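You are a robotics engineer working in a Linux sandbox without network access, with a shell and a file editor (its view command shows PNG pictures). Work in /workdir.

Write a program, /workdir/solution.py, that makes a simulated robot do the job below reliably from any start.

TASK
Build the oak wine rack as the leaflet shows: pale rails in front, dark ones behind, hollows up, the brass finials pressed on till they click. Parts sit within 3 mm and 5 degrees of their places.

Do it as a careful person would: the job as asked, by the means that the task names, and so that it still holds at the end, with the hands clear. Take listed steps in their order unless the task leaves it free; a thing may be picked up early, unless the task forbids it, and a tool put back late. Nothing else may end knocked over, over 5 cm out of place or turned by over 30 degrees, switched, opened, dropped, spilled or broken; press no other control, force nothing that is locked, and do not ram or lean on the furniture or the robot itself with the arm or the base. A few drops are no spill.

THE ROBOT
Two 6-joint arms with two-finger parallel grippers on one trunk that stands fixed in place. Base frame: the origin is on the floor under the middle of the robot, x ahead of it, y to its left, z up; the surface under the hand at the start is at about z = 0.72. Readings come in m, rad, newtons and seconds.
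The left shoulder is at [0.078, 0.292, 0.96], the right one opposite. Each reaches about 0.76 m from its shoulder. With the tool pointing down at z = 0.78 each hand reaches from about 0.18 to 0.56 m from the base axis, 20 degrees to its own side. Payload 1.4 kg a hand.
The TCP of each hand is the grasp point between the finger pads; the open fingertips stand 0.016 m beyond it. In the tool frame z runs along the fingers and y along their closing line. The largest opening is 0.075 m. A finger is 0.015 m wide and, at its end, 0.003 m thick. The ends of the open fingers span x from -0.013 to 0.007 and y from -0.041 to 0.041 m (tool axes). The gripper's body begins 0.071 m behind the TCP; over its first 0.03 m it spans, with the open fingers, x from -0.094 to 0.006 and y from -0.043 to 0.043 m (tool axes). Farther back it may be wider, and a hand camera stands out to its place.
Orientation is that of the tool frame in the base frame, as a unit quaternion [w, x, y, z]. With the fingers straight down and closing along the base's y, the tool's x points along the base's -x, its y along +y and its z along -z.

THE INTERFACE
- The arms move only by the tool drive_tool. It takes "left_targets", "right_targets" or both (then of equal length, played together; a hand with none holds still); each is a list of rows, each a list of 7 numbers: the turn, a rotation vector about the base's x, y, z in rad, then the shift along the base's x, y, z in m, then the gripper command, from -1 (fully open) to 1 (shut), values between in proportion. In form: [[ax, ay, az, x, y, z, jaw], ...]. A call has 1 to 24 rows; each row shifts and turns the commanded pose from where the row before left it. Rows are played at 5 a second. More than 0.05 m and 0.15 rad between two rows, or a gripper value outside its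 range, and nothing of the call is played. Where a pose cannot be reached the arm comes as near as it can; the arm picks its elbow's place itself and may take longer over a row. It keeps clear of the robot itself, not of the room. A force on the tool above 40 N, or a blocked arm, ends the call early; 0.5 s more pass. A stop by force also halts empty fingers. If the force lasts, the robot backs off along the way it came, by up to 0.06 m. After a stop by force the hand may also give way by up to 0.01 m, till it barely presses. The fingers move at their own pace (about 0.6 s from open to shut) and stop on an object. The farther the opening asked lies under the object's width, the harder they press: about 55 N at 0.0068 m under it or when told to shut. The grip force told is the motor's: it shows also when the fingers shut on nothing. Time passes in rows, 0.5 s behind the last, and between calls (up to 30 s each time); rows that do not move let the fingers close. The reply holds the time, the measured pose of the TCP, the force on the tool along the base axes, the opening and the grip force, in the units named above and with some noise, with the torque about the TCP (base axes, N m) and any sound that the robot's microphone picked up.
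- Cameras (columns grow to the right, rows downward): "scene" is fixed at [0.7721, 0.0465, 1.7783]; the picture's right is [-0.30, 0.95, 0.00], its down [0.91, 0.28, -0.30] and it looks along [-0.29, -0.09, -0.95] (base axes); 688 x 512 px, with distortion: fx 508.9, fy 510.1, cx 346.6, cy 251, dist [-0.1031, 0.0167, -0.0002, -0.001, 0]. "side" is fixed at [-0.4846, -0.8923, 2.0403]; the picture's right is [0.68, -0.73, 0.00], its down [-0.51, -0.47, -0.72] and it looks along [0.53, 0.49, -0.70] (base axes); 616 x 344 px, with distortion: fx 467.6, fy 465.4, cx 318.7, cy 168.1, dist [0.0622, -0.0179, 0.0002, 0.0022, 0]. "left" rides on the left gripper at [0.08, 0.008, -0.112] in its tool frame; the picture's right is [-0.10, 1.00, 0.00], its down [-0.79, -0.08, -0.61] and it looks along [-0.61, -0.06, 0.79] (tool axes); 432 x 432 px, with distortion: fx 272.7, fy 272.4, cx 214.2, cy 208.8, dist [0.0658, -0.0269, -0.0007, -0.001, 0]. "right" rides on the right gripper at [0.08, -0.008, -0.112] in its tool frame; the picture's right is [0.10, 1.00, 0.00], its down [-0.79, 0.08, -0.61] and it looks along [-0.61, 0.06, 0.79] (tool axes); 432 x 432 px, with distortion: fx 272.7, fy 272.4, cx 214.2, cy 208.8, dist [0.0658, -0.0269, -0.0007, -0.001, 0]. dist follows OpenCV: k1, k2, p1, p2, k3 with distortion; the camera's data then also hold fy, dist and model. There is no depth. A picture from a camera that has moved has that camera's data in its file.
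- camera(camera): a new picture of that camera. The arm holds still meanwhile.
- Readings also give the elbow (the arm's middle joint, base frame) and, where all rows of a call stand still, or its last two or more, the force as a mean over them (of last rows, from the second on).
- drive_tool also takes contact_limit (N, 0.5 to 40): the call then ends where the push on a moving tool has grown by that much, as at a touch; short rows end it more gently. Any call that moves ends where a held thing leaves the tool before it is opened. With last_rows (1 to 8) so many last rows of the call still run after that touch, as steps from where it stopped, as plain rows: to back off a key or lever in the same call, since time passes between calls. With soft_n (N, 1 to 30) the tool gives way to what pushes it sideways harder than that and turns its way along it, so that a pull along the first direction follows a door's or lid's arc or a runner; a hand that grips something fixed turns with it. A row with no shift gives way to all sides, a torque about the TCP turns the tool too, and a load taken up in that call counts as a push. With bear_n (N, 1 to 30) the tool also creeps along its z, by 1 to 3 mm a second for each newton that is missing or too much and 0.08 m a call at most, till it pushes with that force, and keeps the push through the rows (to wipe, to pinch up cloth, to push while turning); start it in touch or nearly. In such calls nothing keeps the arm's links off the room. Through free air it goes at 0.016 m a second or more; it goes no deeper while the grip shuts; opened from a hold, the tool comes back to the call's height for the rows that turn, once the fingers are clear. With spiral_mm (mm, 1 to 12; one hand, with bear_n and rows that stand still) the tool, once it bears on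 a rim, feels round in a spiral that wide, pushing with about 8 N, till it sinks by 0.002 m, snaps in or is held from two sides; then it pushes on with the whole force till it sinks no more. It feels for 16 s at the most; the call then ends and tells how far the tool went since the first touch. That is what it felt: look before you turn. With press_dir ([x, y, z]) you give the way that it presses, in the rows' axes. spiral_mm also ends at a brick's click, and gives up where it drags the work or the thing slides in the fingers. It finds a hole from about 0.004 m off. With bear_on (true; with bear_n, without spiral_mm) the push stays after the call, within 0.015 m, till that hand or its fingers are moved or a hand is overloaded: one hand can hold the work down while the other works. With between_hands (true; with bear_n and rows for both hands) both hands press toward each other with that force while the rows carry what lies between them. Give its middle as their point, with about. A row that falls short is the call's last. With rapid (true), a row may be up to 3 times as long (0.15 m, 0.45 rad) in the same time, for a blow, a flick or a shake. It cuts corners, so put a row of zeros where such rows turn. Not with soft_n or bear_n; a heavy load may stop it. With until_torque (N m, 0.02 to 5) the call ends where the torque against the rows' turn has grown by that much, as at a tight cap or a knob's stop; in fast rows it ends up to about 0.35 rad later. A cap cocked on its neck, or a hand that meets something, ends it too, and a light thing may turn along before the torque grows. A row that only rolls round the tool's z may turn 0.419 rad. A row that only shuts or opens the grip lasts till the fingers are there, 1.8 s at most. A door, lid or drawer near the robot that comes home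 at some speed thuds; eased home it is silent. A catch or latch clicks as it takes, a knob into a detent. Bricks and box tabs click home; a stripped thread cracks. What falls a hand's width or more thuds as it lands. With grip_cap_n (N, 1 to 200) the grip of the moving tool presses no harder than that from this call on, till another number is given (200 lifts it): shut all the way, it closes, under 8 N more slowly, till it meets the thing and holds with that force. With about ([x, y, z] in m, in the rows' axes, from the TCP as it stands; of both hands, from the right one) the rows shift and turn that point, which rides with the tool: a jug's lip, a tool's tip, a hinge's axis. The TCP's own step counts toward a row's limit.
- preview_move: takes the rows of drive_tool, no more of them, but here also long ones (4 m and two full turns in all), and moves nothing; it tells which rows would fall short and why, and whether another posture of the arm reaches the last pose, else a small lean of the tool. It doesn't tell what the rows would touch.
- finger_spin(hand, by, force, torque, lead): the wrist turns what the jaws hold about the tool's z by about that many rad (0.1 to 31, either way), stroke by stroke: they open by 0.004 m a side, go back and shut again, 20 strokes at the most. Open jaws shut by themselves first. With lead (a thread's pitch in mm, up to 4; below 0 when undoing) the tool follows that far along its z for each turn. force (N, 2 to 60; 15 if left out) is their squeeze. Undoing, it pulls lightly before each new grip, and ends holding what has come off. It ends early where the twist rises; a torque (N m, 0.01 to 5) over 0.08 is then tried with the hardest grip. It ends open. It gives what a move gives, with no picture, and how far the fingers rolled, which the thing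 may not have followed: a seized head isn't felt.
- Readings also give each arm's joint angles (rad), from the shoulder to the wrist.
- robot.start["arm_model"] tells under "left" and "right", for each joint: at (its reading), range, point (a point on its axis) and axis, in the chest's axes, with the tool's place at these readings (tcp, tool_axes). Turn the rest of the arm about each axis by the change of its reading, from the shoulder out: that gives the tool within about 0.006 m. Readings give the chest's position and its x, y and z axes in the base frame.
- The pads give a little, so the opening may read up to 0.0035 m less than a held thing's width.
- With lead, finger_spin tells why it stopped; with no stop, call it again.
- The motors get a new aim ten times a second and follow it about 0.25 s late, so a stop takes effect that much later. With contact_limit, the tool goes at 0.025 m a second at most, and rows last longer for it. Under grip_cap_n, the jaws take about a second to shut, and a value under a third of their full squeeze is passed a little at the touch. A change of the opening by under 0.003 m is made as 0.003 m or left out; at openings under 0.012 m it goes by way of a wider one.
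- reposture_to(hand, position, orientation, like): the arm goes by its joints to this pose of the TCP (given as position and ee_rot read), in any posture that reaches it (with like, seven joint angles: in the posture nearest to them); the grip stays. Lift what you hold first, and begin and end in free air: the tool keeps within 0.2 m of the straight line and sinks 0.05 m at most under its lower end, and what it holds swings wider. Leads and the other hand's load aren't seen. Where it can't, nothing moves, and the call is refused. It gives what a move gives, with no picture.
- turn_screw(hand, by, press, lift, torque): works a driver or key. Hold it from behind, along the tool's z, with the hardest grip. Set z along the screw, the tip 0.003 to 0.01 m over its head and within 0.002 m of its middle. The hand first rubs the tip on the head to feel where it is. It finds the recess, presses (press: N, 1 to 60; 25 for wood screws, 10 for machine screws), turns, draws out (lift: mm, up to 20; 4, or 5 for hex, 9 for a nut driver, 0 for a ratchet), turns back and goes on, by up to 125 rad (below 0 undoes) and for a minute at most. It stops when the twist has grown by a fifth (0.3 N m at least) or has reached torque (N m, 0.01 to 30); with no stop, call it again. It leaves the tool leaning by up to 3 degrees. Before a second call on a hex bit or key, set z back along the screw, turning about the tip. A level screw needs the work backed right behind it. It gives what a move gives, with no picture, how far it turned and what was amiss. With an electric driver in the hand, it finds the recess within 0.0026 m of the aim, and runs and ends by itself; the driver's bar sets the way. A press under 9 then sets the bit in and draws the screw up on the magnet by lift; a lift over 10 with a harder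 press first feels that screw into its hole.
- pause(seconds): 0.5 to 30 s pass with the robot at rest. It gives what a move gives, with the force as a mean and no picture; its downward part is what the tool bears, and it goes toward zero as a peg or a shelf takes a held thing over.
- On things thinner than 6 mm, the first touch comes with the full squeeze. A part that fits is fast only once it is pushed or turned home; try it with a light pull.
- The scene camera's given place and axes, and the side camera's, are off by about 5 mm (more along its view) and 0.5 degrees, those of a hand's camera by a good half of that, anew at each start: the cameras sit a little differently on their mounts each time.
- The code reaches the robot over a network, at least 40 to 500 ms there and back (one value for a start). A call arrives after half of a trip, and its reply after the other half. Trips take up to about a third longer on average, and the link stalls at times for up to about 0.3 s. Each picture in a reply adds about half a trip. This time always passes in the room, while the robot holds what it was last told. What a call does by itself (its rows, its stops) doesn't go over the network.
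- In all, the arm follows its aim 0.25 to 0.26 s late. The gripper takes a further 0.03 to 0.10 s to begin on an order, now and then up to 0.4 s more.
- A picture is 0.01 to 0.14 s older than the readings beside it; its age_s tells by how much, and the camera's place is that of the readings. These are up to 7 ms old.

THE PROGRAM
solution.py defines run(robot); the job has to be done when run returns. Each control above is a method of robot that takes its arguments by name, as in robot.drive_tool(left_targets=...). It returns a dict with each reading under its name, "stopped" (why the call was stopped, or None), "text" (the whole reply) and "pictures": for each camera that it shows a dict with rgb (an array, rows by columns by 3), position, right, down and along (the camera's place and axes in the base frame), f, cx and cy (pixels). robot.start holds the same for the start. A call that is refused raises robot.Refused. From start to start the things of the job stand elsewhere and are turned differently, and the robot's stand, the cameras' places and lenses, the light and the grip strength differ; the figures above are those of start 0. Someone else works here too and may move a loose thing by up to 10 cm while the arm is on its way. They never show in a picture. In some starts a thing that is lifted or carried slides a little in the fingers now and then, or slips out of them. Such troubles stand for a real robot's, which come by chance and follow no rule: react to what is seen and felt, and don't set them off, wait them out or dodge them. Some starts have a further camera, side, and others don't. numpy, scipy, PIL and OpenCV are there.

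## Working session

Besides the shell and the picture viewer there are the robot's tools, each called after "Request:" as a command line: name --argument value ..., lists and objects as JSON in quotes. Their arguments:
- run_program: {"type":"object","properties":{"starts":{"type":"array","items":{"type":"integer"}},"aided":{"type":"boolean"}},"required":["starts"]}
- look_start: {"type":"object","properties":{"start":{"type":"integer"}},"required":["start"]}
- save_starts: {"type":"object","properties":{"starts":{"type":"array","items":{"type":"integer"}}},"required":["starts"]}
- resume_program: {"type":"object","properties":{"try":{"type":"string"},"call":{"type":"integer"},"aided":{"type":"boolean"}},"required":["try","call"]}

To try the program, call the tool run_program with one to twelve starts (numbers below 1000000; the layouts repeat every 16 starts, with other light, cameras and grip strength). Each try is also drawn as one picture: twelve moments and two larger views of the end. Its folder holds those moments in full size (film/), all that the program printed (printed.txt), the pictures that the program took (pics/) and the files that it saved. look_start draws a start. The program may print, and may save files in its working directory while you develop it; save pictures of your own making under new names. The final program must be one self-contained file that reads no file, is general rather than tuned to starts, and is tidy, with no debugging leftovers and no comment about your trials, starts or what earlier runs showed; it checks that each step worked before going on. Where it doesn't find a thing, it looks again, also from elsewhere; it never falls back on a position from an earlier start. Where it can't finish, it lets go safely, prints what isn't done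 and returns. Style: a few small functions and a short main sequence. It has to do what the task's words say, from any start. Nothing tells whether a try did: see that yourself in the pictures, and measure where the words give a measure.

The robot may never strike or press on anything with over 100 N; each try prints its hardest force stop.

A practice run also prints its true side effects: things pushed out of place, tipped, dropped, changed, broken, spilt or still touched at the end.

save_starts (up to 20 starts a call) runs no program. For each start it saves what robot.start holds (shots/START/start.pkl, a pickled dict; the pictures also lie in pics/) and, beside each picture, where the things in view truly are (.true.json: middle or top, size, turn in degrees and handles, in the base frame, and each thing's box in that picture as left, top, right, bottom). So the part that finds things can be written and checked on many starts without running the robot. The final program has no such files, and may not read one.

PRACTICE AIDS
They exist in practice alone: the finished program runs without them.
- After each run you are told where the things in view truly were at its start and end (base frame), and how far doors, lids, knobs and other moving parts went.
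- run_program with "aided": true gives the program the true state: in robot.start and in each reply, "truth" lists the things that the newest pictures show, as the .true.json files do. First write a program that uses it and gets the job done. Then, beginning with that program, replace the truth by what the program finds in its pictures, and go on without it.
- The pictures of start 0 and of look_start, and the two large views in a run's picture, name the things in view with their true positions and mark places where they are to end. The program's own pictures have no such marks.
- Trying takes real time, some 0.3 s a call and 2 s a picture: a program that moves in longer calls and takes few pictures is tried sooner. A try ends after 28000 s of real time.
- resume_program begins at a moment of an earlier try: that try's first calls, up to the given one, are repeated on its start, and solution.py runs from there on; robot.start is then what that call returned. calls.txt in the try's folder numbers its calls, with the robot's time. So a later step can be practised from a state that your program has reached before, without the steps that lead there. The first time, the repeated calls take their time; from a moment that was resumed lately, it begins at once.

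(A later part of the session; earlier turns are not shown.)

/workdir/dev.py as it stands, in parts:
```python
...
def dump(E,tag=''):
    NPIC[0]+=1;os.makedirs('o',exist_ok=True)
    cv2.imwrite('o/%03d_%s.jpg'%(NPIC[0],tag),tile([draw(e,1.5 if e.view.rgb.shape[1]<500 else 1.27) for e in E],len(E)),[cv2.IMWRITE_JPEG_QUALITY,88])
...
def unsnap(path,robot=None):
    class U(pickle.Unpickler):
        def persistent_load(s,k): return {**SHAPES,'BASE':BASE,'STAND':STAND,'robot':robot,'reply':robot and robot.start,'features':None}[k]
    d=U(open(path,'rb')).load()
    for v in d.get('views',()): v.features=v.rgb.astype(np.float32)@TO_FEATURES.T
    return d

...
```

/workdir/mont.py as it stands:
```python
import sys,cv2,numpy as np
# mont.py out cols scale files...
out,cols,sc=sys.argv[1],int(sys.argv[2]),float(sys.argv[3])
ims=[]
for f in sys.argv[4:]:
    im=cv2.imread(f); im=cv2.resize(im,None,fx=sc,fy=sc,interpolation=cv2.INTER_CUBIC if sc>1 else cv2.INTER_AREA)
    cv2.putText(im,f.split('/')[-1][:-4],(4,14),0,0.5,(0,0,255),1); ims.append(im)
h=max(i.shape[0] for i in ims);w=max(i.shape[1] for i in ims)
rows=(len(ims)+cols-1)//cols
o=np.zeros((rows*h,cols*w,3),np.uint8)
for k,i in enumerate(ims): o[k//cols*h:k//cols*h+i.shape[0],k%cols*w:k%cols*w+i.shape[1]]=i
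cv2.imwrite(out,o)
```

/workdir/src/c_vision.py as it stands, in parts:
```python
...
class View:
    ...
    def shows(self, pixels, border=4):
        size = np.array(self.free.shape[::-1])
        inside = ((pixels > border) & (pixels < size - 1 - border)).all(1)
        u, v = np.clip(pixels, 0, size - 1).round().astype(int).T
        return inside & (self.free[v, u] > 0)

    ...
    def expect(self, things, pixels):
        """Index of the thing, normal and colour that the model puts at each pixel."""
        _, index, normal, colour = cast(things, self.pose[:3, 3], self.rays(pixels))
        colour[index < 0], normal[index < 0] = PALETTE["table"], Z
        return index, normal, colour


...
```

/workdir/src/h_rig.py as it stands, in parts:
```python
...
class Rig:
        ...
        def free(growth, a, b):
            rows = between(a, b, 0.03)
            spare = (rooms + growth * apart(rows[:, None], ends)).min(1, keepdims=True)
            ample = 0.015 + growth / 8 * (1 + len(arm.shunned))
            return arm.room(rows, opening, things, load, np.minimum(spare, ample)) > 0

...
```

```bash
cd /workdir && cat src/k_job.py; cat dev.py exp_drop.py full_dev.py lib.py
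```

```text
# ---------------------------------------------------------------- the job

LEAFLET = convex(np.array([(x, y, z) for x, z in ((135, -18), (500, -18), (500, 600)) for y in (-900, 900)]) * MM, "table")
SURROUNDINGS = Shape([box((-260, 600), (-900, 900), (-60, -18), "table"), LEAFLET])
UNSEEN = Shape([box((-260, 200), (-450, 450), (-60, 120), "table")])


def take_stock(rig, name):
    """Take a picture, forget the loose parts that it contradicts, and look in it for all that are lost."""
    view = rig.view(name)
    edges = rig.study([view])
    if (support(edges) or 0) < 0.55:
        return False
    for part in rig.loose():
        if support(edges, part, 40) is not None and support(edges, part) < 0.3:
            rig.lose(part)
    for kind in COUNTS:
        find_parts(rig, view, kind)
    for part in rig.loose():
        points = apply(part.pose, spine(part.shape, 0.01))
        near = np.linalg.norm(points.mean(0) - view.pose[:3, 3]) < 0.38
        if part in rig.unchecked and near and view.shows(view.project(points)).mean() > 0.7:
            check_part(rig, view, part)
    return True


def survey(rig, spot, arm=None):
    """Look with a hand's camera at a place on the mat, keeping above all that may stand there."""
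    points = apply(rig.base.pose, np.add(spot, [(0.04, 0, 0), (-0.04, 0, 0), (0, 0.04, 0), (0, -0.04, 0)]))
    arm = arm or rig.arms[int(points[:, 1].mean() < 0)]
    park(rig, rig.other(arm))
    return bool(watch(rig, arm, points, [Thing("unseen", UNSEEN, rig.base.pose)])) and take_stock(rig, arm.side)


def get_bearings(rig):
    """Find the kit, and learn how the arms' readings differ from the truth."""
    rig.fixtures.append(Thing("unseen", UNSEEN, pose(WORKPLACE)))
    for arm in rig.arms:
        rig.find_fingers(arm, rig.robot.start["pictures"][arm.side])
        rig.anchor(arm)
    for arm in sorted(rig.arms, key=lambda arm: -arm.sign * arm.pose[1, 3]):
        park(rig, arm)
    if not any(find_base(rig, rig.view(name)) for name in ("scene", "left", "right", "scene")):
        raise Trouble("the base board is not in sight")
    rig.fixtures[-1] = Thing("surroundings", SURROUNDINGS, rig.base.pose)
    take_stock(rig, "scene")
    for arm in rig.arms:
        spots = [(x, y * arm.sign, 0) for x, y in ((-0.05, 0.05), (-0.15, 0.27), (0, 0.27))]
        looks = [take_stock(rig, arm.side)] + [survey(rig, spot, arm) for spot in spots]
        if sum(looks) < 2:
            raise Trouble(f"the {arm.side} camera does not agree with the others")


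def search(rig):
    """Look for lost parts from above, and then from near by, beginning where they were last."""
    for arm in rig.arms:
        park(rig, arm)
    take_stock(rig, "scene")
    spots = [np.array([x, y, 0]) for x in (-0.17, -0.03, 0.11) for y in (-0.4, -0.24, -0.08, 0.08, 0.24, 0.4)]
    while spots and rig.lost and not any(arm.held for arm in rig.arms):
        last = apply(inv(rig.base.pose), rig.lost[-1].pose[:3, 3])
        spots.sort(key=lambda spot: np.linalg.norm(spot - last))
        survey(rig, spots.pop(0))


def seat_holds(rig, seat, arm, grips):
    shorts = (0, 0.01, 0.02, 0.03) if seat.depth > 0.04 else (0,)
    return holds(arm, seat.kind, grips, seated_pose(rig, seat), seat.depth + 0.02, rig.obstacles(), shorts)


def through_cost(hold, offers):
    """What it costs to go on to the seat without changing this hold."""
    return min((offer.cost for offer in offers if (offer.arm, offer.grip) == (hold.arm, hold.grip)), default=9)


def picks_at(rig, part, place, grips):
    things, grips = rig.obstacles(but=[part]), [grip for grip in grips if grip.pickable]
    return [hold for arm in rig.arms for hold in holds(arm, part.kind, grips, place, 0.04, things)]


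def passable(rig, picks, offers):
    """The picks from which the part can be passed to an offered hold, with what that costs, the easiest first."""
    distinct = {(hold.arm, hold.grip): (cost, part, hold) for cost, part, hold in reversed(picks)}
    for cost, part, hold in sorted(distinct.values(), key=first)[:30]:
        if meeting := find_meeting(rig, hold.arm, hold.grip, part.kind, offers, rig.obstacles(but=[part])):
            yield cost + meeting.cost, part, hold


def choose_pick(rig, seat, offers):
    """The part and the hold on it that lead most easily to one of the holds at the seat."""
    goal, picks = peg_tips(rig, seat).mean(0), []
    for part in rig.loose(seat.kind):
        far = np.linalg.norm((part.pose[:3, 3] - goal)[:2])
        picks += [(hold.cost + 5 * far, part, hold) for hold in picks_at(rig, part, part.pose, grips_of(part.kind))]
    if not picks:
        raise Trouble(f"no {seat.kind} can be picked up")
    picks.sort(key=first)
    plans = [(cost + hold.grip.cost + through_cost(hold, offers), part, hold) for cost, part, hold in picks]
    if min(map(first, plans)) > picks[0][0] + 1.6:
        plans += itertools.islice(passable(rig, picks, offers), 6)
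    return min(plans, key=first)[1:]


def present_grip(arm):
    return Grip(inv(arm.held.local), arm.grip.width, 0, arm.grip.pickable)


def deliver(rig, seat, arm, offers):
    """Bring the held part to its seat, by way of the other hand where that is easier; else lay it down more handily."""
    for passes in range(3):
        grip, other = present_grip(arm), rig.other(arm)
        own = seat_holds(rig, seat, arm, [grip])
        park(rig, other)
        easy = own and own[0].cost < 1.5
        meeting = None if easy else find_meeting(rig, arm, grip, seat.kind, offers, rig.obstacles())
        if own and not (meeting and meeting.cost < own[0].cost and not passes):
            return place(rig, seat, own[0])
        if not meeting and not passes:
            from_above = [way for way in grips_of(seat.kind) if way.pickable and way.tool[2, 2] < -0.5]
            detours = [Hold(other, way, None, 0) for way in from_above]
            meeting = find_meeting(rig, arm, grip, seat.kind, rig.random.permutation(detours), rig.obstacles())
        if not meeting:
            break
        hand_over(rig, arm, meeting)
        arm = other
    put_down(rig, arm, offers)


def free_places(rig, part):
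    """Poses in which a part could rest on the mat clear of all else, in random order."""
    things = rig.obstacles()
    grid = np.arange(-0.19, 0.11, 0.02), np.arange(-0.34, 0.35, 0.02), range(0, 360, 45), RESTS[part.kind]
    for x, y, yaw, tilt in rig.random.permutation(list(itertools.product(*grid))):
        T = pose([x, y, 0], turn(Z * yaw * DEG)) @ at_rest(part.shape, tilt)
        on_mat = (np.abs(apply(T, part.shape.bounds)[:, :2] + [0.045, 0]) < [0.16, 0.335]).all()
        if on_mat and clearance(things, apply(rig.base.pose @ raised(T, 0.02), part.shape.skin)) > 0.019:
            yield rig.base.pose @ T


def put_down(rig, arm, offers=()):
    """Lay the held part on the mat, if possible so that it can be picked up for one of the offered holds."""
    part, things = arm.held, rig.obstacles()
    wanted, options = list(dict.fromkeys(offer.grip for offer in offers)), []
    places = ((T, hold) for T in free_places(rig, part)
              for hold in holds(arm, part.kind, [present_grip(arm)], T, 0.04, things, (0, 0.005, 0.015, 0.03)))
    for T, hold in itertools.islice(places, 30):
        onward = [again.cost + through_cost(again, offers) for again in picks_at(rig, part, T, wanted)]
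        options.append((hold.cost - T[2, 2] + min(onward, default=9), T, hold))
    if not options:
        raise Trouble(f"there is no room to put the {part.kind} down")
    _, T, hold = min(options, key=first)
    rig.travel(arm, arm.joints_for(raised(T, 0.04) @ hold.tool))
    rig.look([arm.side], [part])
    rig.slide(arm, raised(T, hold.short - 0.001) @ hold.twin @ inv(part.local), 0.04, free=False)
    let_go(rig, arm, T @ hold.twin, hold.short)
    part.loosen(RESTING)


def fetch(rig, seat, offers):
    """Pick up a part for the seat, once it has been seen from near by."""
    take_stock(rig, "scene")
    part, hold = choose_pick(rig, seat, offers)
    if part in rig.unchecked:
        survey(rig, apply(inv(rig.base.pose), part.pose[:3, 3]), hold.arm)
        part, hold = choose_pick(rig, seat, offers)
    park(rig, rig.other(hold.arm))
    pick(rig, part, hold)


def work_on(rig, seat):
    """Take a seat as far towards done as all goes well."""
    if not seat.part:
        offers = sorted((hold for arm in rig.arms for hold in seat_holds(rig, seat, arm, grips_of(seat.kind))),
                        key=lambda hold: hold.cost + hold.grip.cost)
        if not any(arm.held for arm in rig.arms):
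            fetch(rig, seat, offers)
        deliver(rig, seat, next(arm for arm in rig.arms if arm.held), offers)
    if seat.part:
        drive_home(rig, seat)


def seen_again(rig, part):
    """Look at a fitted part from other places; returns whether it is there."""
    for arm in rig.arms * 2:
        park(rig, rig.other(arm))
        if seen(rig, watch(rig, arm, apply(part.pose, part.shape.bounds), []) + ["scene"], part):
            return True
        arm.shunned.append(arm.q)
    return False


def get_clear(rig, arm, rise):
    """Lift a held part off what it touches, or open an empty hand and draw it back."""
    arm.shunned.append(arm.q)
    if arm.held and arm.opening < arm.grip.width - 0.008:
        rig.lose(arm.held)
        arm.held = None
    if arm.room(arm.q, arm.opening, rig.obstacles(None if arm.held else arm), arm.held) < 0.01:
        if not arm.held and arm.opening > 0.008:
            rig.drive(arm, [arm.aim], max(arm.opening, 0.044))
        rig.slide(arm, raised(arm.pose, rise) if arm.held else backed(arm.pose, 0.04), free=False)


def recover(rig, seat, doubtful):
    """Get the hands clear and find out how things lie now."""
    for arm in sorted(rig.arms, key=lambda arm: bool(arm.held)):
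        with contextlib.suppress(Trouble):
            get_clear(rig, arm, seat.depth + 0.01)
        rig.anchor(arm)
    if doubtful in rig.parts and not doubtful.carrier and not (doubtful is seat.part and seen_again(rig, doubtful)):
        rig.lose(doubtful)
        seat.part = None
    search(rig)


def fill(rig, seat):
    """Work on a seat, getting over troubles on the way; returns whether it is done."""
    rig.snapped = False
    for arm in rig.arms:
        arm.shunned.clear()
    for _ in range(10):
        try:
            work_on(rig, seat)
        except Trouble as trouble:
            print(f"{seat.kind}, tier {seat.tier + 1}: {trouble}")
            with contextlib.suppress(Trouble):
                recover(rig, seat, trouble.part)
        if seat.done:
            break
    return seat.done


def leave(rig):
    """Lay down what is still held, and take the hands away."""
    for arm in sorted(rig.arms, key=lambda arm: bool(arm.held)):
        with contextlib.suppress(Trouble):
            if arm.held:
                put_down(rig, arm)
        with contextlib.suppress(Trouble):
            park(rig, arm)


def run(robot):
    rig = Rig(robot)
    try:
        get_bearings(rig)
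        for seat in rig.seats:
            if not fill(rig, seat) and seat.kind != "finial":
                break
    except Trouble as trouble:
        print(trouble)
    leave(rig)
    undone = [f"{seat.kind} (tier {seat.tier + 1})" for seat in rig.seats if not seat.done]
    print("Not done: " + ", ".join(undone) if undone else "The rack is built.")
import sys;sys.path.insert(0,'/workdir')
import lib
from lib import *
import os,re
LOG=None
def log(*a,**k):
    global LOG
    if LOG is None: LOG=open('log.txt','w')
    print(*a,file=LOG,flush=True,**k)
NPIC=[0]
def dump(E,tag=''):
    NPIC[0]+=1;os.makedirs('o',exist_ok=True)
    cv2.imwrite('o/%03d_%s.jpg'%(NPIC[0],tag),tile([draw(e,1.5 if e.view.rgb.shape[1]<500 else 1.27) for e in E],len(E)),[cv2.IMWRITE_JPEG_QUALITY,88])
def tool_at(p,pitch=0,yaw=0): return pose(p,turn(Z*yaw*DEG)@turn(-Y*pitch*DEG)@DOWN)

class Spy:
    def __init__(s,r): s.n=0;s.r=r;s.start=r.start;s.Refused=r.Refused;s.truth=r.start.get('truth')
    def __getattr__(s,n):
        def f(**k):
            try: o=getattr(s.r,n)(**k);s.n+=1
            except s.Refused as e: log('   REFUSED',n,e);raise
            if o.get('truth'): s.truth=o['truth']
            for kk in o:
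                if 'out of reach' in kk: log('   SHORT',kk,o[kk],'call',s.n)
            if o.get('stopped'): log('   STOP',n,o['stopped'],'call',s.n)
            if o.get('heard'): log('   HEARD',n,o['heard'],'call',s.n,'F',o.get('left_contact_force'),o.get('right_contact_force'))
            for l in o.get('text','').split('\n'):
                if n!='camera' and not re.match(r'(clock|left|right|chest|truth|stop|heard)',l) and l.strip(): log('   TEXT',l[:300])
            return o
        return f
START=[int((re.findall(r'start(\d+)',os.getcwd()) or [0])[0])]
def true_off(rig,part):
    t=getattr(rig.robot,'truth',None)
    if not t or part.kind=='finial': return ''
    c=apply(inv(rig.base.pose)@part.pose,part.shape.bounds.mean(0))+origin(START[0]);x=min(t,key=lambda x:np.linalg.norm(x['centre']-c));d=(c-x['centre'])*1e3
    return 'est-true %s tilt %s'%(d,x.get('tilt')) if np.linalg.norm(d)<30 else ''
_study=Rig.study
def study(self,views,watched=()):
    names=[next((a.side for a in self.arms if a.camera is v.camera),'scene') for v in views]
    before=[w.pose for w in watched];ab=[a.pose for a in self.arms];t0=time.time()
    if SNAP[0]: snap(self,'s/%03d.pkl'%(NPIC[0]+1),views=views,watched=watched,truth=getattr(self.robot,'truth',None))
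    E=_study(self,views,watched);dump(E,'_'.join(names))
    log(' look#%d'%NPIC[0],names,[None if support([e]) is None else float(round(support([e]),2)) for e in E],*['%s d%s'%(a.side[0],gap(a.pose,b)*1e3) for a,b in zip(self.arms,ab) if a.side in names],
        *['| %s %s d%s %s'%(w.kind,None if support(E,w) is None else round(support(E,w),2),gap(w.pose,b)*1e3,true_off(self,w)) for w,b in zip(watched,before)])
    return E
SNAP=[True]
Rig.study=study
_step=Rig.step
STEPS=[]
def step(self,arm,change,**k):
    q,l=arm.q.copy(),arm.aim-arm.q;_step(self,arm,change,**k);log('   step want',change*1e3,'got',(arm.q-q)*1e3,'lead',(arm.aim-arm.q)*1e3,'F',self.reply[arm.side+'_contact_force'])
Rig.step=step
_settle=Rig.settle
def settle(self,arm,errors,tol):
    e=errors()[0];r=_settle(self,arm,errors,tol);log('  settle',e*1e3,'->',errors()[0]*1e3);return r
Rig.settle=settle
_slide=Rig.slide
def slide(self,arm,goal,*a,**k):
    d=gap(goal,arm.pose);_slide(self,arm,goal,*a,**k);log('  slide',d[:3]*1e3,'left',gap(goal,arm.pose)*1e3,'F',self.reply[arm.side+'_contact_force'],'w %.1f'%(arm.opening*1e3))
Rig.slide=slide
_travel=Rig.travel
def travel(self,arm,goal,*a,**k):
    t0=time.process_time();_travel(self,arm,goal,*a,**k);log('  travel',arm.side,'left',(goal-arm.q)*1e3,'cpu %.1f'%(time.process_time()-t0),'clock',self.reply['clock'])
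Rig.travel=travel
def desc(h):
    T=h.grip.tool;return '%s p%s z%s y%s c%.2f s%d'%(h.arm.side[0],(T[:3,3]*1e3).round().astype(int),T[:3,2].round(1),T[:3,1].round(1),h.cost,h.short*1e3)

def snap(rig,path,**extra):
    os.makedirs(os.path.dirname(path) or '.',exist_ok=True)
    names={id(v):k for k,v in {**SHAPES,'BASE':BASE,'STAND':STAND,'robot':rig.robot,'reply':rig.reply}.items()}
    for v in extra.get('views',()): names[id(v.features)]='features'
    class P(pickle.Pickler):
        def persistent_id(s,o): return names.get(id(o))
    with open(path,'wb') as f: P(f).dump(dict(rig=rig,call=getattr(rig.robot,'n',0),**extra))
def unsnap(path,robot=None):
    class U(pickle.Unpickler):
        def persistent_load(s,k): return {**SHAPES,'BASE':BASE,'STAND':STAND,'robot':robot,'reply':robot and robot.start,'features':None}[k]
    d=U(open(path,'rb')).load()
    for v in d.get('views',()): v.features=v.rgb.astype(np.float32)@TO_FEATURES.T
    return d

_drive=Rig.drive
DRIVES=[]
def drive(self,arm,aims,*a,**k):
    q,aim=arm.q.copy(),arm.aim.copy()
    try: _drive(self,arm,aims,*a,**k)
    finally:
        with open('drives.pkl','ab') as f: pickle.dump(dict(side=arm.side,q0=q,aim0=aim,aims=np.array(aims),q=arm.q.copy(),aim=arm.aim.copy(),who=sys._getframe(2).f_code.co_name+'/'+sys._getframe(3).f_code.co_name+'/'+sys._getframe(4).f_code.co_name,held=arm.held and arm.held.kind,F=self.reply[arm.side+'_contact_force'],T=self.reply[arm.side+'_ft_torque'],n=self.robot.n),f)
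Rig.drive=drive

def wrap(name,before=None,after=None):
    f=getattr(lib,name)
    def g(*a,**k):
        if before: before(*a,**k)
        r=f(*a,**k)
        if after: after(r,*a,**k)
        return r
    setattr(lib,name,g);globals()[name]=g
def rel(rig,T): return '%s tilt%.0f yaw%.0f'%((apply(inv(rig.base.pose),T[:3,3])*1e3).round().astype(int),np.arccos(np.clip(T[2,2],-1,1))/DEG,np.arctan2(T[1,0],T[0,0])/DEG)
wrap('ranked',None,lambda r,rig,*a:setattr(rig,'found',[(a,0,T) for a,T in r]))
_fp=lib.find_parts
def fp(rig,views,kind):
    n=len(rig.parts);_fp(rig,views,kind)
    if len(rig.parts)>n: log('  found',kind,*[rel(rig,p.pose) for p in rig.parts[n:]],sep=' | ')
    elif any(p.kind==kind for p in rig.lost): log('  none',kind,*['%.2f,%.2f %s'%(a,s,rel(rig,T)) for a,s,T in rig.found[:2]],sep=' | ')
lib.find_parts=fp
_lose=Rig.lose
def lose(self,part): log('  LOSE',part.kind,rel(self,part.pose));_lose(self,part)
Rig.lose=lose
def at_seat(rig,seat):
    i=rig.seats.index(seat);log('== seat',i,seat.kind,seat.pegs,'call',rig.robot.n,'clock',rig.reply['clock'],time.strftime('%H:%M:%S'));snap(rig,'call%d.pkl'%rig.robot.n)
wrap('work_on',at_seat)
wrap('pick',lambda rig,part,hold:log('- pick',rel(rig,part.pose),desc(hold)))
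wrap('place',lambda rig,seat,hold:(log('- place',desc(hold),'call',rig.robot.n),snap(rig,'call%d.pkl'%rig.robot.n)))
wrap('hand_over',lambda rig,giver,m:(log('- hand_over',desc(m.take),rel(rig,giver.links(m.q)[6,0]@giver.held.local),'call',rig.robot.n),snap(rig,'call%d.pkl'%rig.robot.n)))
wrap('put_down',lambda rig,arm,*a:log('- put_down'))
wrap('recover',lambda rig,seat,t:(log('- RECOVER',sys.exc_info()[1],'call',rig.robot.n),snap(rig,'call%d.pkl'%rig.robot.n)))
wrap('survey',lambda rig,spot,arm=None:log('- survey',arm and arm.side,np.round(spot,2)))
wrap('check_part',None,lambda r,rig,view,part:log('  check',part.kind,rel(rig,part.pose),part not in rig.unchecked,*['%.2f/%.0f'%(a,np.arccos(np.clip(T[2,2],-1,1))/DEG) for a,s,T in rig.found[:3]]))
wrap('press',lambda rig,part,*a:log('- press',part.kind,a,'call',rig.robot.n),lambda r,rig,*a:log('  pressed',rig.snapped))
wrap('drive_home',lambda rig,seat:log('  heights',(seat.depth-sunk(rig,seat.part,seat))*1e3,'astray %.1f'%(astray(rig,seat.part,seat)*1e3)))
wrap('leave',lambda rig:(log('- leave call',rig.robot.n,'clock',rig.reply['clock'],time.strftime('%H:%M:%S')),snap(rig,'call%d.pkl'%rig.robot.n)))
def guarded(robot):
    try: lib.run(Spy(robot))
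    except (Exception,SystemExit):
        import traceback;log(traceback.format_exc());print('CRASH')
LIMIT=[7]
def _count(rig,seat,t):
    LIMIT[0]-=1
    if LIMIT[0]<0: raise SystemExit
wrap('recover',None,lambda r,*a:_count(*a))

DROP=dict(p=0,first=0,rng=np.random.default_rng(START[0]+1000),row=None,seat=0)
_follow=Rig.follow
def follow(self,arm,path,speed,opening=None):
    DROP['row']=None;seat=next((i for i,s in enumerate(self.seats) if not s.done),0)
    if arm.held and speed>0.09 and seat>=DROP['first'] and DROP['rng'].uniform()<DROP['p']*(0.3 if DROP['seat']==seat+1 else 1):
        rows=paced([arm.q,*path],speed);DROP.update(row=int(DROP['rng'].uniform(0,0.85)*len(rows)),width=arm.grip.width,seat=seat+1)
        log('- DROP',arm.held.kind,'row',DROP['row'],'of',len(rows),rel(self,arm.links(rows[DROP['row']])[6,0]@arm.held.local))
    try: _follow(self,arm,path,speed,opening)
    finally: DROP['row']=None
Rig.follow=follow
def dropping(s,**k):
    f=s.__getattr__('drive_tool');key=next(x for x in k if x.endswith('targets'));r=DROP['row']
    if r is None: return f(**k)
    if r>=len(k[key]): DROP['row']-=len(k[key]);return f(**k)
    rows=[list(x) for x in k[key][:r+3]]
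    for x in rows[r:]: x[6]=1-(DROP['width']+0.02)/0.0375
    f(**{key:rows});f(**{key:[[0]*6+[rows[-1][6]]]*3});o=dict(f(**{key:[[0]*6+[1.0]]*4}));o['stopped']='let fall';DROP['row']=None
    return o
Spy.drive_tool=dropping
def odd(rig):
    O=origin(START[0]);N=np.array([T[:3,3]+(Z*0.021 if k=='post' else 0) for k,T in nominal(O)]+[apply(s.part.pose,s.part.shape.bounds.mean(0))-rig.base.pose[:3,3]+O for s in rig.seats if s.part])
    for t in getattr(rig.robot,'truth',None) or ():
        if np.linalg.norm(N-t['centre'],axis=1).min()>0.008: log('  ODD',t['name'],((t['centre']-O)*1e3).round(),{k:v for k,v in t.items() if k in('tilt','turn','yaw')})
wrap('search',None,lambda r,rig:(odd(rig),log('  lost',[p.kind for p in rig.lost])))
NONE=[2]
def _none(rig,seat,t):
    NONE[0]-='can be picked' in str(sys.exc_info()[1])
    if NONE[0]<=0: raise SystemExit
wrap('recover',_none)
import sys;sys.path.insert(0,'/workdir')
from dev import *
LIMIT[0]=25;DROP.update(p=0.45,first=[0,2,6,12][START[0]//16%4])
def run(robot): guarded(robot)
import sys;sys.path.insert(0,'/workdir')
from dev import *
def run(robot): guarded(robot)
import glob,pickle,time,sys
for _f in sorted(glob.glob('/workdir/src/*.py')): exec(compile(open(_f).read(),_f,'exec'))
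np.set_printoptions(precision=2,suppress=True,linewidth=200)
def draw(E,sc=2):
    v=E.view;im=v.rgb[...,::-1].copy();m=(v.free==0);b=m^(cv2.erode(m.astype(np.uint8),np.ones((3,3)))>0);im[b]=(0,255,0)
    im=cv2.resize(im,None,fx=sc,fy=sc,interpolation=cv2.INTER_CUBIC);px=v.project(E.points());r=E.misfit()
    for p,w,e in zip(px,E.weight,r): cv2.circle(im,tuple((((p+0.5)*sc-0.5)*16).astype(int).tolist()),12,(255,0,255) if w==0 else (255,255,0) if abs(e)<1.2 else (0,0,255),-1,cv2.LINE_AA,4)
    return im
def tile(ims,cols):
    h=max(i.shape[0] for i in ims);w=max(i.shape[1] for i in ims);o=np.zeros(((len(ims)+cols-1)//cols*h,cols*w,3),np.uint8)
    for k,i in enumerate(ims): o[k//cols*h:k//cols*h+i.shape[0],k%cols*w:k%cols*w+i.shape[1]]=i
    return o
def nominal(O):
    L=[]
    for s,k in[(1,'pale rail'),(-1,'dark rail')]:
        L+=[(k,pose(O+np.array([-20,s*y,12])*MM)) for y in(180,236,292)]
        L+=[('post',pose(O+np.array([x,s*352,34])*MM)) for x in(80,18,-44,-106)]
        L+=[('tie',pose(O+np.array([-163,s*110,13])*MM,turn(Z*np.pi/2)))]
        L+=[('finial',pose(O+np.array([-183,s*y,15])*MM)) for y in(245,300)]
    return L
def origin(s):
    import json
    t=json.load(open(f'/workdir/shots/{s%16}/pics/000_scene.true.json'))['things']
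    p=[x['centre'] for x in t if x['name']=='pale neck rail']
    return np.array([p[0][0]+0.02,min(q[1] for q in p)-0.18,0.738])
```

```bash
cd /workdir && for s in 52 14 39; do echo "=========== $s"; grep -n -E "DROP|RECOVER|ODD|lost|LOSE|  found|== seat" runs/023_start$s/log.txt | tail -32 | cut -c1-200; done
```

```text
=========== 52
21:  found | tie | [-163 -110   13] tilt0 yaw90
26:  found | pale rail | [-20 180  12] tilt0 yaw-0 | [-20 292  12] tilt0 yaw180
50:  LOSE dark rail [ -23 -486   12] tilt90 yaw-82
51:  LOSE dark rail [ -93 -470   12] tilt90 yaw-84
52:  found | dark rail | [ -20 -236   12] tilt0 yaw-0
53:  found | post | [ -45 -352   34] tilt0 yaw0 | [ 100 -356   34] tilt0 yaw0
58:  LOSE post [  44 -442   16] tilt0 yaw-0
59:  found | dark rail | [ -20 -180   12] tilt0 yaw180
60:  found | post | [-106 -351   34] tilt0 yaw-0
67:== seat 0 dark rail [0, 1] call 21 clock 66.6 12:25:15
97:== seat 1 pale rail [2, 3] call 55 clock 127.0 12:26:31
136:== seat 2 post [0] call 98 clock 193.8 12:27:48
169:== seat 3 post [1] call 133 clock 257.8 12:29:12
175:  LOSE post [ 116 -442   16] tilt0 yaw-0
176:  LOSE post [  98 -356   34] tilt0 yaw0
213:== seat 4 post [2] call 174 clock 341.5 12:31:11
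249:== seat 5 post [3] call 211 clock 404.8 12:32:34
281:== seat 6 dark rail [0, 1] call 245 clock 465.3 12:33:51
328:== seat 7 pale rail [2, 3] call 299 clock 562.5 12:36:08
356:== seat 8 post [0] call 331 clock 618.8 12:37:27
358:  LOSE dark rail [ -20 -292   12] tilt0 yaw180
359:  found | dark rail | [   7 -276   12] tilt0 yaw-180
392:== seat 9 post [1] call 368 clock 686.6 12:38:52
421:== seat 10 post [2] call 399 clock 741.3 12:40:07
424:- RECOVER no post can be picked up call 400
438:  LOSE finial [  81 -353   11] tilt90 yaw-142
439:  found | post | [  81 -352   34] tilt0 yaw0
459:  found | finial | [-183 -245   15] tilt0 yaw1
515:  ODD dark bottle rail [   6. -277.   12.] {'yaw': 1.0, 'tilt': 0}
516:  lost ['post']
517:== seat 10 post [2] call 442 clock 837.8 12:41:52
545:== seat 11 post [3] call 472 clock 894.3 12:43:16
=========== 14
283:== seat 5 post [3] call 254 clock 545.0 12:35:52
314:== seat 6 dark rail [0, 1] call 288 clock 608.9 12:37:14
338:== seat 7 pale rail [2, 3] call 317 clock 670.6 12:38:36
370:== seat 8 post [0] call 353 clock 736.7 12:40:08
383:- DROP post row 9 of 22 [ 43 242 110] tilt10 yaw-3
384:- RECOVER let fall call 369
385:  LOSE post [ 49 219 138] tilt9 yaw-7
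388:  found | post | [ 35 251  34] tilt0 yaw0
389:  ODD turned post [ 35. 251.  55.] {'yaw': -106.0, 'tilt': 0}
390:  lost []
391:== seat 8 post [0] call 373 clock 783.9 12:41:01
422:== seat 9 post [1] call 404 clock 846.0 12:42:29
435:- DROP post row 9 of 22 [  28 -221   97] tilt11 yaw6
436:- RECOVER let fall call 419
437:  LOSE post [  41 -196  119] tilt10 yaw10
440:  found | post | [  22 -243   34] tilt0 yaw-0
441:  ODD turned post [  22. -243.   55.] {'yaw': -73.0, 'tilt': 0}
442:  lost []
443:== seat 9 post [1] call 423 clock 885.4 12:43:12
473:== seat 10 post [2] call 454 clock 947.2 12:44:30
503:== seat 11 post [3] call 487 clock 1007.1 12:45:44
516:- DROP post row 22 of 26 [ -61 -118  207] tilt3 yaw25
518:- RECOVER let fall call 502
519:  LOSE post [ -68 -117  207] tilt2 yaw27
522:  found | post | [ -10 -103   28] tilt90 yaw103
523:  ODD turned post [ 11. -98.  28.] {'yaw': -77.0, 'tilt': 90}
524:  lost []
525:== seat 11 post [3] call 506 clock 1049.4 12:46:29
527:- RECOVER no post can be picked up call 507
529:  ODD turned post [ 11. -98.  28.] {'yaw': -77.0, 'tilt': 90}
530:  lost []
531:== seat 11 post [3] call 510 clock 1058.8 12:46:42
=========== 39
4:  found | dark rail | [ -20 -235   12] tilt0 yaw1 | [ -20 -291   12] tilt0 yaw1 | [ -21 -180   12] tilt0 yaw1
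5:  found | pale rail | [-20 180  12] tilt0 yaw1 | [-21 292  12] tilt0 yaw1 | [-21 236  12] tilt0 yaw1
6:  found | post | [ 17 352  34] tilt0 yaw0 | [ 79 352  34] tilt0 yaw0 | [-45 352  34] tilt0 yaw0 | [-107  352   34] tilt0 yaw0 | [-105 -350   34] tilt0 yaw0 | [ -44 -350   34] tilt0 yaw-0 | [  80 -35
7:  found | tie | [-162  109   13] tilt0 yaw91 | [-162 -110   13] tilt0 yaw91
8:  found | finial | [-182  245   15] tilt0 yaw0 | [-182  299   15] tilt0 yaw-0 | [-180 -243   15] tilt0 yaw0 | [-180 -298   15] tilt0 yaw1
47:== seat 0 dark rail [0, 1] call 21 clock 54.2 12:25:00
83:== seat 1 pale rail [2, 3] call 62 clock 120.3 12:26:29
122:== seat 2 post [0] call 105 clock 188.4 12:27:59
150:== seat 3 post [1] call 136 clock 249.0 12:29:23
183:== seat 4 post [2] call 169 clock 318.3 12:31:08
212:== seat 5 post [3] call 200 clock 375.2 12:32:25
243:== seat 6 dark rail [0, 1] call 234 clock 437.3 12:33:56
285:== seat 7 pale rail [2, 3] call 286 clock 533.7 12:36:14
318:== seat 8 post [0] call 323 clock 594.4 12:37:41
360:== seat 9 post [1] call 366 clock 671.2 12:39:17
400:== seat 10 post [2] call 409 clock 734.6 12:40:44
428:== seat 11 post [3] call 440 clock 786.6 12:41:53
466:== seat 12 dark rail [0, 1] call 481 clock 851.0 12:43:21
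506:== seat 13 pale rail [2, 3] call 533 clock 955.3 12:45:32
534:== seat 14 tie [0, 2] call 566 clock 1015.1 12:46:54
549:- DROP tie row 40 of 77 [-92 191 245] tilt66 yaw140
551:- RECOVER let fall call 586
552:  LOSE tie [-82 187 249] tilt62 yaw143
571:  found | tie | [-159  260    4] tilt0 yaw152
573:  ODD side tie [-159.  261.    9.] {'yaw': 61.0, 'tilt': 28}
574:  lost []
575:== seat 14 tie [0, 2] call 598 clock 1086.8 12:48:01
609:== seat 15 tie [1, 3] call 636 clock 1153.2 12:49:18
611:- RECOVER no tie can be picked up call 637
615:  ODD side tie [-159.  261.    9.] {'yaw': 61.0, 'tilt': 28}
616:  lost []
617:== seat 15 tie [1, 3] call 642 clock 1166.0 12:49:28
```

```bash
cd /workdir && sed -n '1,66p;169,180p' runs/023_start52/log.txt | cut -c1-260; echo ...; tail -n +545 runs/023_start52/log.txt | cut -c1-200 | head -70
```

```text
  travel left left [ 1.27 14.02 -9.12  4.93 -3.38  7.43] cpu 0.0 clock 5.5
  travel right left [-5.43  5.39 -4.8   5.38  0.61 -4.68] cpu 0.0 clock 9.1
 look#1 ['scene'] [0.87]
  found | dark rail | [ -20 -291   12] tilt0 yaw180
  none | pale rail
  found | post | [ 80 351  34] tilt0 yaw0 | [-105  351   34] tilt0 yaw0 | [ 18 351  34] tilt0 yaw-0 | [-43 352  34] tilt0 yaw0
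  none | tie
  found | finial | [-182  244   15] tilt0 yaw0 | [-200  298   11] tilt90 yaw-25 | [  19 -351   15] tilt0 yaw0 | [  82 -354   11] tilt90 yaw-146
 look#2 ['left'] [0.82] l d[ 10.7   -3.3    0.06   7.19 -25.95 -51.71]
  found | dark rail | [-20 181  12] tilt90 yaw-0
  found | pale rail | [-19 235  12] tilt0 yaw-0
  none | post
  found | tie | [-161  110   13] tilt0 yaw90
- survey left [-0.05  0.05  0.  ]
  travel left left [ 0.02 -2.05 -1.11 -4.21  1.78  0.44] cpu 0.0 clock 25.8
 look#3 ['left'] [0.73] l d[ 7.95  8.1  -1.88 24.43 -9.46  0.53]
  LOSE dark rail [-20 180  12] tilt90 yaw-0
  found | dark rail | [ -23 -485   12] tilt90 yaw-82 | [ -93 -474   12] tilt90 yaw-84
  none | pale rail | 0.48,0.00 [ -48 -488   12] tilt90 yaw98 | 0.48,0.00 [ 13 180  12] tilt180 yaw-0
  found | post | [ 115 -440   16] tilt0 yaw-0 | [  45 -442   16] tilt0 yaw-0
  found | tie | [-163 -110   13] tilt0 yaw90
  check pale rail [-20 237  12] tilt0 yaw-0 True 0.99/0 0.92/180 0.80/90
- survey left [-0.15  0.27  0.  ]
  travel left left [-3.68 10.31 -2.92  1.86  2.72 -1.98] cpu 0.0 clock 36.6
 look#4 ['left'] [0.87] l d[ 0.7   0.62  0.82 -0.6  -4.74 -1.4 ]
  found | pale rail | [-20 180  12] tilt0 yaw-0 | [-20 292  12] tilt0 yaw180
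  none | post | 0.33,0.00 [  41 -176   12] tilt90 yaw79 | 0.30,0.00 [  43 -175   12] tilt90 yaw-102
  check finial [-183  245   15] tilt0 yaw-3 True 0.90/0 0.44/90 0.42/90
  check finial [-200  299   11] tilt90 yaw-22 True 0.78/90 0.49/90 0.44/0
- survey left [0.   0.27 0.  ]
  travel left left [  2.42 -10.8   -3.03  -0.63  -2.6    5.4 ] cpu 0.0 clock 43.7
 look#5 ['left'] [0.88] l d[-1.12  0.24 -0.58  1.99  3.8  -1.81]
  none | post | 0.30,0.00 [  46 -181   12] tilt90 yaw-106 | 0.30,0.00 [  44 -180   12] tilt90 yaw74
  check post [ 80 352  34] tilt0 yaw-0 True 0.94/0 0.09/90 0.06/90
  check post [-107  352   34] tilt0 yaw0 True 0.80/0 0.02/90 0.02/90
  check post [ 18 352  34] tilt0 yaw0 True 0.98/0 0.08/90 0.07/90
  check post [-44 352  34] tilt0 yaw-0 True 0.88/0 0.07/90 0.06/90
  check pale rail [-20 180  12] tilt0 yaw-0 True 1.00/0 0.79/90 0.75/180
  check pale rail [-20 292  12] tilt0 yaw180 True 0.93/0 0.71/180 0.70/90
 look#6 ['right'] [0.77] r d[  5.99  -0.37  -1.5  -10.76 -17.65  62.6 ]
  none | post | 0.37,0.00 [ -36 -349   34] tilt0 yaw0 | 0.33,0.00 [  -7 -344   12] tilt90 yaw98
- survey right [-0.05 -0.05  0.  ]
  travel left left [-0.52  7.66  4.66  1.25  0.4   1.1 ] cpu 0.0 clock 51.1
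  travel right left [  0.74  -3.4  -13.48   7.01  -2.37   3.33] cpu 0.0 clock 54.7
 look#7 ['right'] [0.93] r d[  5.13  -4.31   0.75 -10.99  -0.56  -0.43]
  none | post
- survey right [-0.15 -0.27  0.  ]
  travel right left [-6.44  7.71  0.83 -3.46  1.37 -5.28] cpu 0.0 clock 58.0
 look#8 ['right'] [0.64] r d[-1.08  1.62  0.06  3.9   3.83  1.47]
  LOSE dark rail [ -23 -486   12] tilt90 yaw-82
  LOSE dark rail [ -93 -470   12] tilt90 yaw-84
  found | dark rail | [ -20 -236   12] tilt0 yaw-0
  found | post | [ -45 -352   34] tilt0 yaw0 | [ 100 -356   34] tilt0 yaw0
  check tie [-163 -110   13] tilt0 yaw90 True 0.76/0
- survey right [ 0.   -0.27  0.  ]
  travel right left [-4.6  -8.81  1.69  1.73  2.68 -2.67] cpu 0.0 clock 66.6
 look#9 ['right'] [0.75] r d[ 0.3   0.03 -0.11 -1.22 -0.85  1.15]
  LOSE post [  44 -442   16] tilt0 yaw-0
  found | dark rail | [ -20 -180   12] tilt0 yaw180
  found | post | [-106 -351   34] tilt0 yaw-0
  check dark rail [ -20 -292   12] tilt0 yaw180 True 1.02/0 0.96/180 0.78/90
  check finial [  18 -352   15] tilt0 yaw1 False 0.52/90 0.38/90 0.37/90
  check dark rail [ -20 -236   12] tilt0 yaw-0 True 0.84/0 0.70/180 0.65/90
  check post [ -44 -352   34] tilt0 yaw0 True 0.90/0 0.13/90 0.06/90
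  check dark rail [ -20 -180   12] tilt0 yaw180 True 1.03/0 0.73/90 0.62/180
  check post [-106 -352   34] tilt0 yaw-0 True 0.86/0 0.02/90 0.01/90
== seat 3 post [1] call 133 clock 257.8 12:29:12
 look#38 ['scene'] [0.83]
- survey right [ 0.1  -0.36  0.03]
  travel left left [ 4.16 13.05 -5.82  4.48 -3.61 11.66] cpu 0.1 clock 275.5
  travel right left [-0.34 -3.39 -0.19 -2.17  0.39 -5.48] cpu 0.0 clock 279.8
 look#39 ['right'] [0.6] r d[-0.42 -0.25 -1.23  1.    3.21 -1.53]
  LOSE post [ 116 -442   16] tilt0 yaw-0
  LOSE post [  98 -356   34] tilt0 yaw0
  none | post | 0.24,0.00 [  50 -387   12] tilt90 yaw-139 | 0.24,0.00 [  54 -392   12] tilt90 yaw42
  check finial [  19 -352   15] tilt0 yaw1 False 0.42/90 0.34/90 0.34/90
  check finial [  81 -354   11] tilt90 yaw-145 False 0.41/90 0.41/90 0.40/0
- pick [ -44 -352   34] tilt0 yaw0 r p[ 0  0 22] z[-0.3  0.  -1. ] y[-0. -1. -0.] c0.00 s0
...
== seat 11 post [3] call 472 clock 894.3 12:43:16
 look#134 ['scene'] [0.84]
  none | post
Traceback (most recent call last):
  File "/workdir/src/k_job.py", line 223, in fill
    work_on(rig, seat)
    ~~~~~~~^^^^^^^^^^^
  File "/workdir/dev.py", line 95, in g
    r=f(*a,**k)
  File "/workdir/src/k_job.py", line 176, in work_on
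    fetch(rig, seat, offers)
    ~~~~~^^^^^^^^^^^^^^^^^^^
  File "/workdir/src/k_job.py", line 162, in fetch
    part, hold = choose_pick(rig, seat, offers)
                 ~~~~~~~~~~~^^^^^^^^^^^^^^^^^^^
  File "/workdir/src/k_job.py", line 96, in choose_pick
    raise Trouble(f"no {seat.kind} can be picked up")
lib.Trouble: no post can be picked up

During handling of the above exception, another exception occurred:

Traceback (most recent call last):
  File "/workdir/dev.py", line 124, in guarded
    try: lib.run(Spy(robot))
         ~~~~~~~^^^^^^^^^^^^
  File "/workdir/src/k_job.py", line 248, in run
    if not fill(rig, seat) and seat.kind != "finial":
           ~~~~^^^^^^^^^^^
  File "/workdir/src/k_job.py", line 227, in fill
    recover(rig, seat, trouble.part)
    ~~~~~~~^^^^^^^^^^^^^^^^^^^^^^^^^
  File "/workdir/dev.py", line 94, in g
    if before: before(*a,**k)
               ~~~~~~^^^^^^^^
  File "/workdir/dev.py", line 160, in _none
    if NONE[0]<=0: raise SystemExit
                   ^^^^^^^^^^^^^^^^
SystemExit
```

```bash
cd /workdir && ls runs/023_start52/o | head -12; python3 mont.py v/a.jpg 2 0.85 runs/023_start52/o/001_*.jpg runs/023_start52/o/003_*.jpg runs/023_start52/o/008_*.jpg runs/023_start52/o/009_*.jpg
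```

```text
001_scene.jpg
002_left.jpg
003_left.jpg
004_left.jpg
005_left.jpg
006_right.jpg
007_right.jpg
008_right.jpg
009_right.jpg
010_scene.jpg
011_right.jpg
012_right.jpg
```

View /workdir/v/a.jpg

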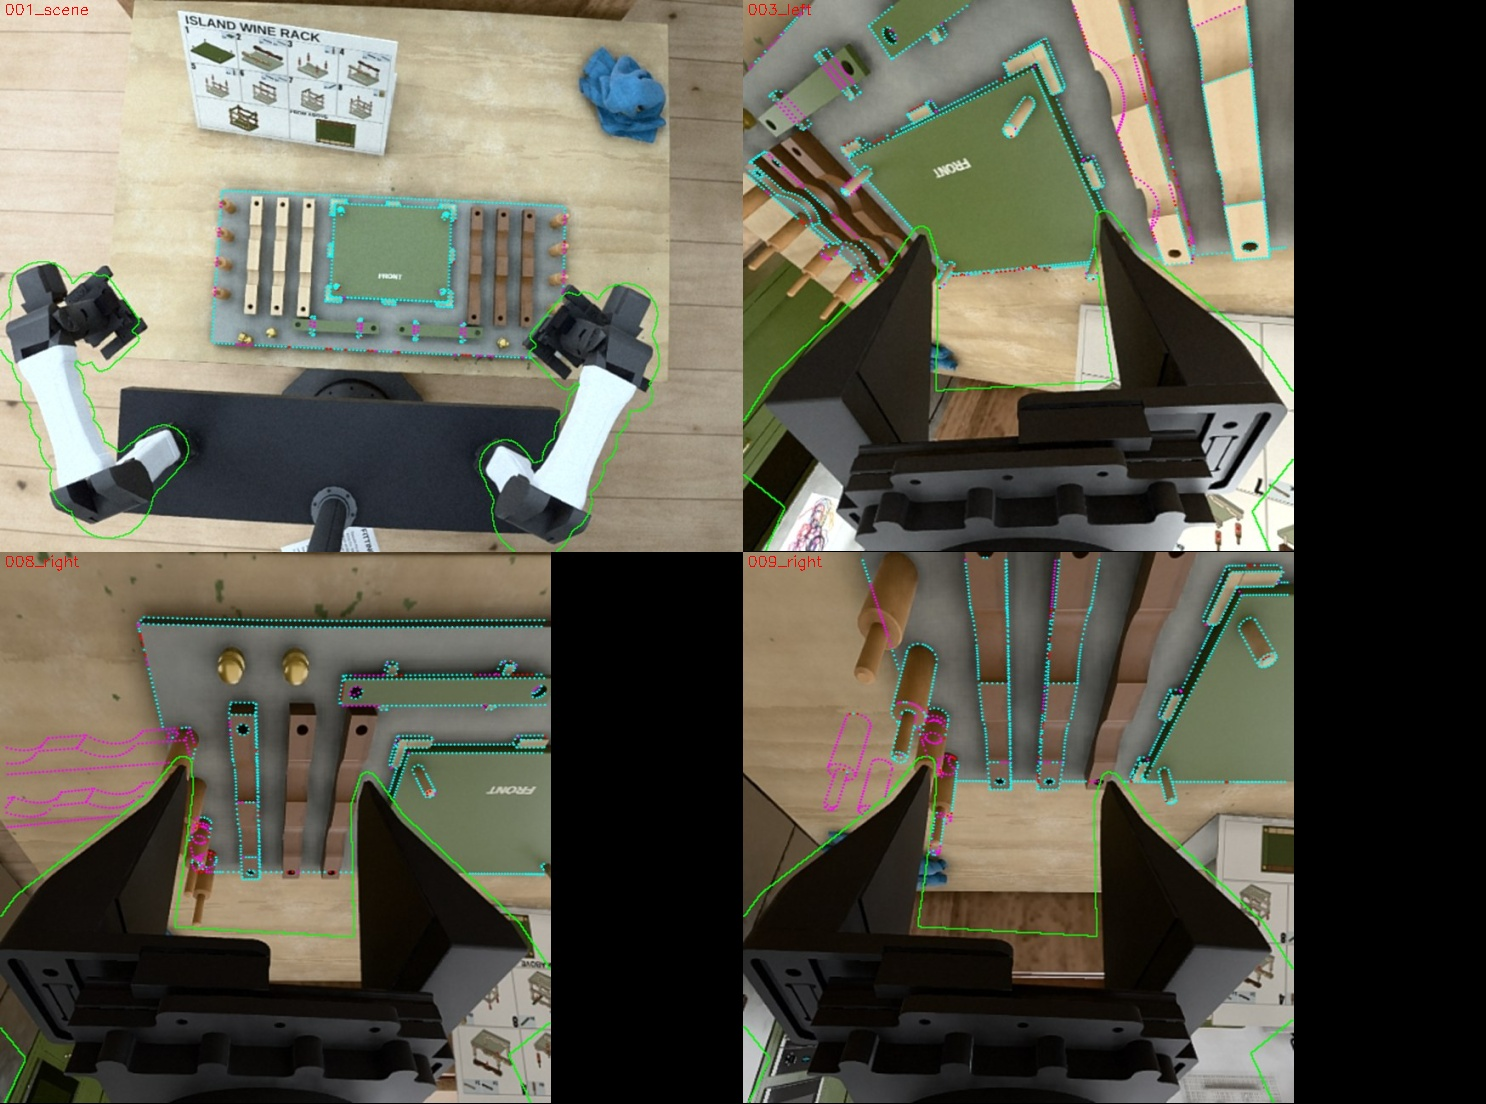

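```bash
cd /workdir && for d in runs/*; do n=$(ls $d/s 2>/dev/null | wc -l); [ $n -gt 60 ] && echo -n "$d:$n "; done; echo; cat > t40.py <<'EOF'
from dev import *
import sys
out=[]
for d in sys.argv[1:]:
    fs=sorted(glob.glob(d+'/s/*.pkl'))
    for f in fs[9:200:5]:
        try: s=unsnap(f)
        except Exception as e: print(f,e);break
        rig=s['rig'];things=[rig.base]+[p for p in rig.parts if p not in rig.unchecked or 1]
        for v in s['views']:
            h,w=v.free.shape;px=np.mgrid[0:w:3,0:h:3].reshape(2,-1).T.astype(float)
            idx,nrm,col=v.expect(things,px);shape=(len(range(0,w,3)),len(range(0,h,3)))
            rgb=v.rgb[px[:,1].astype(int),px[:,0].astype(int)];free=v.shows(px)
            rec=dict(run=d,cam='scene' if w>500 else 'hand',f=f)
            for c in('grey','green','pale','dark','oak','brass'):
                m=((col==PALETTE[c]).all(1)&free&(idx>=0)).reshape(shape).astype(np.uint8)
                k=3 if c=='grey' or w<500 else 2
                m=cv2.erode(m,np.ones((k,k))).ravel()>0
                if m.sum()>5: rec[c]=rgb[m][::max(1,m.sum()//300)]
            out.append(rec)
pickle.dump(out,open('cols.pkl','wb'))
print(len(out))
EOF
```

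```text
runs/014_start14:133 runs/014_start2:127 runs/018_start13:167 runs/018_start2:236 runs/018_start3:232 runs/018_start5:207 runs/018_start9:223 runs/021_start18:223 runs/021_start29:222 runs/021_start32:211 runs/021_start33:212 runs/021_start36:215 runs/021_start39:228 runs/021_start43:231 runs/021_start46:214 runs/023_start14:144 runs/023_start18:187 runs/023_start31:205 runs/023_start33:225 runs/023_start39:169 runs/023_start5:182 runs/023_start52:134 runs/023_start61:239 
```

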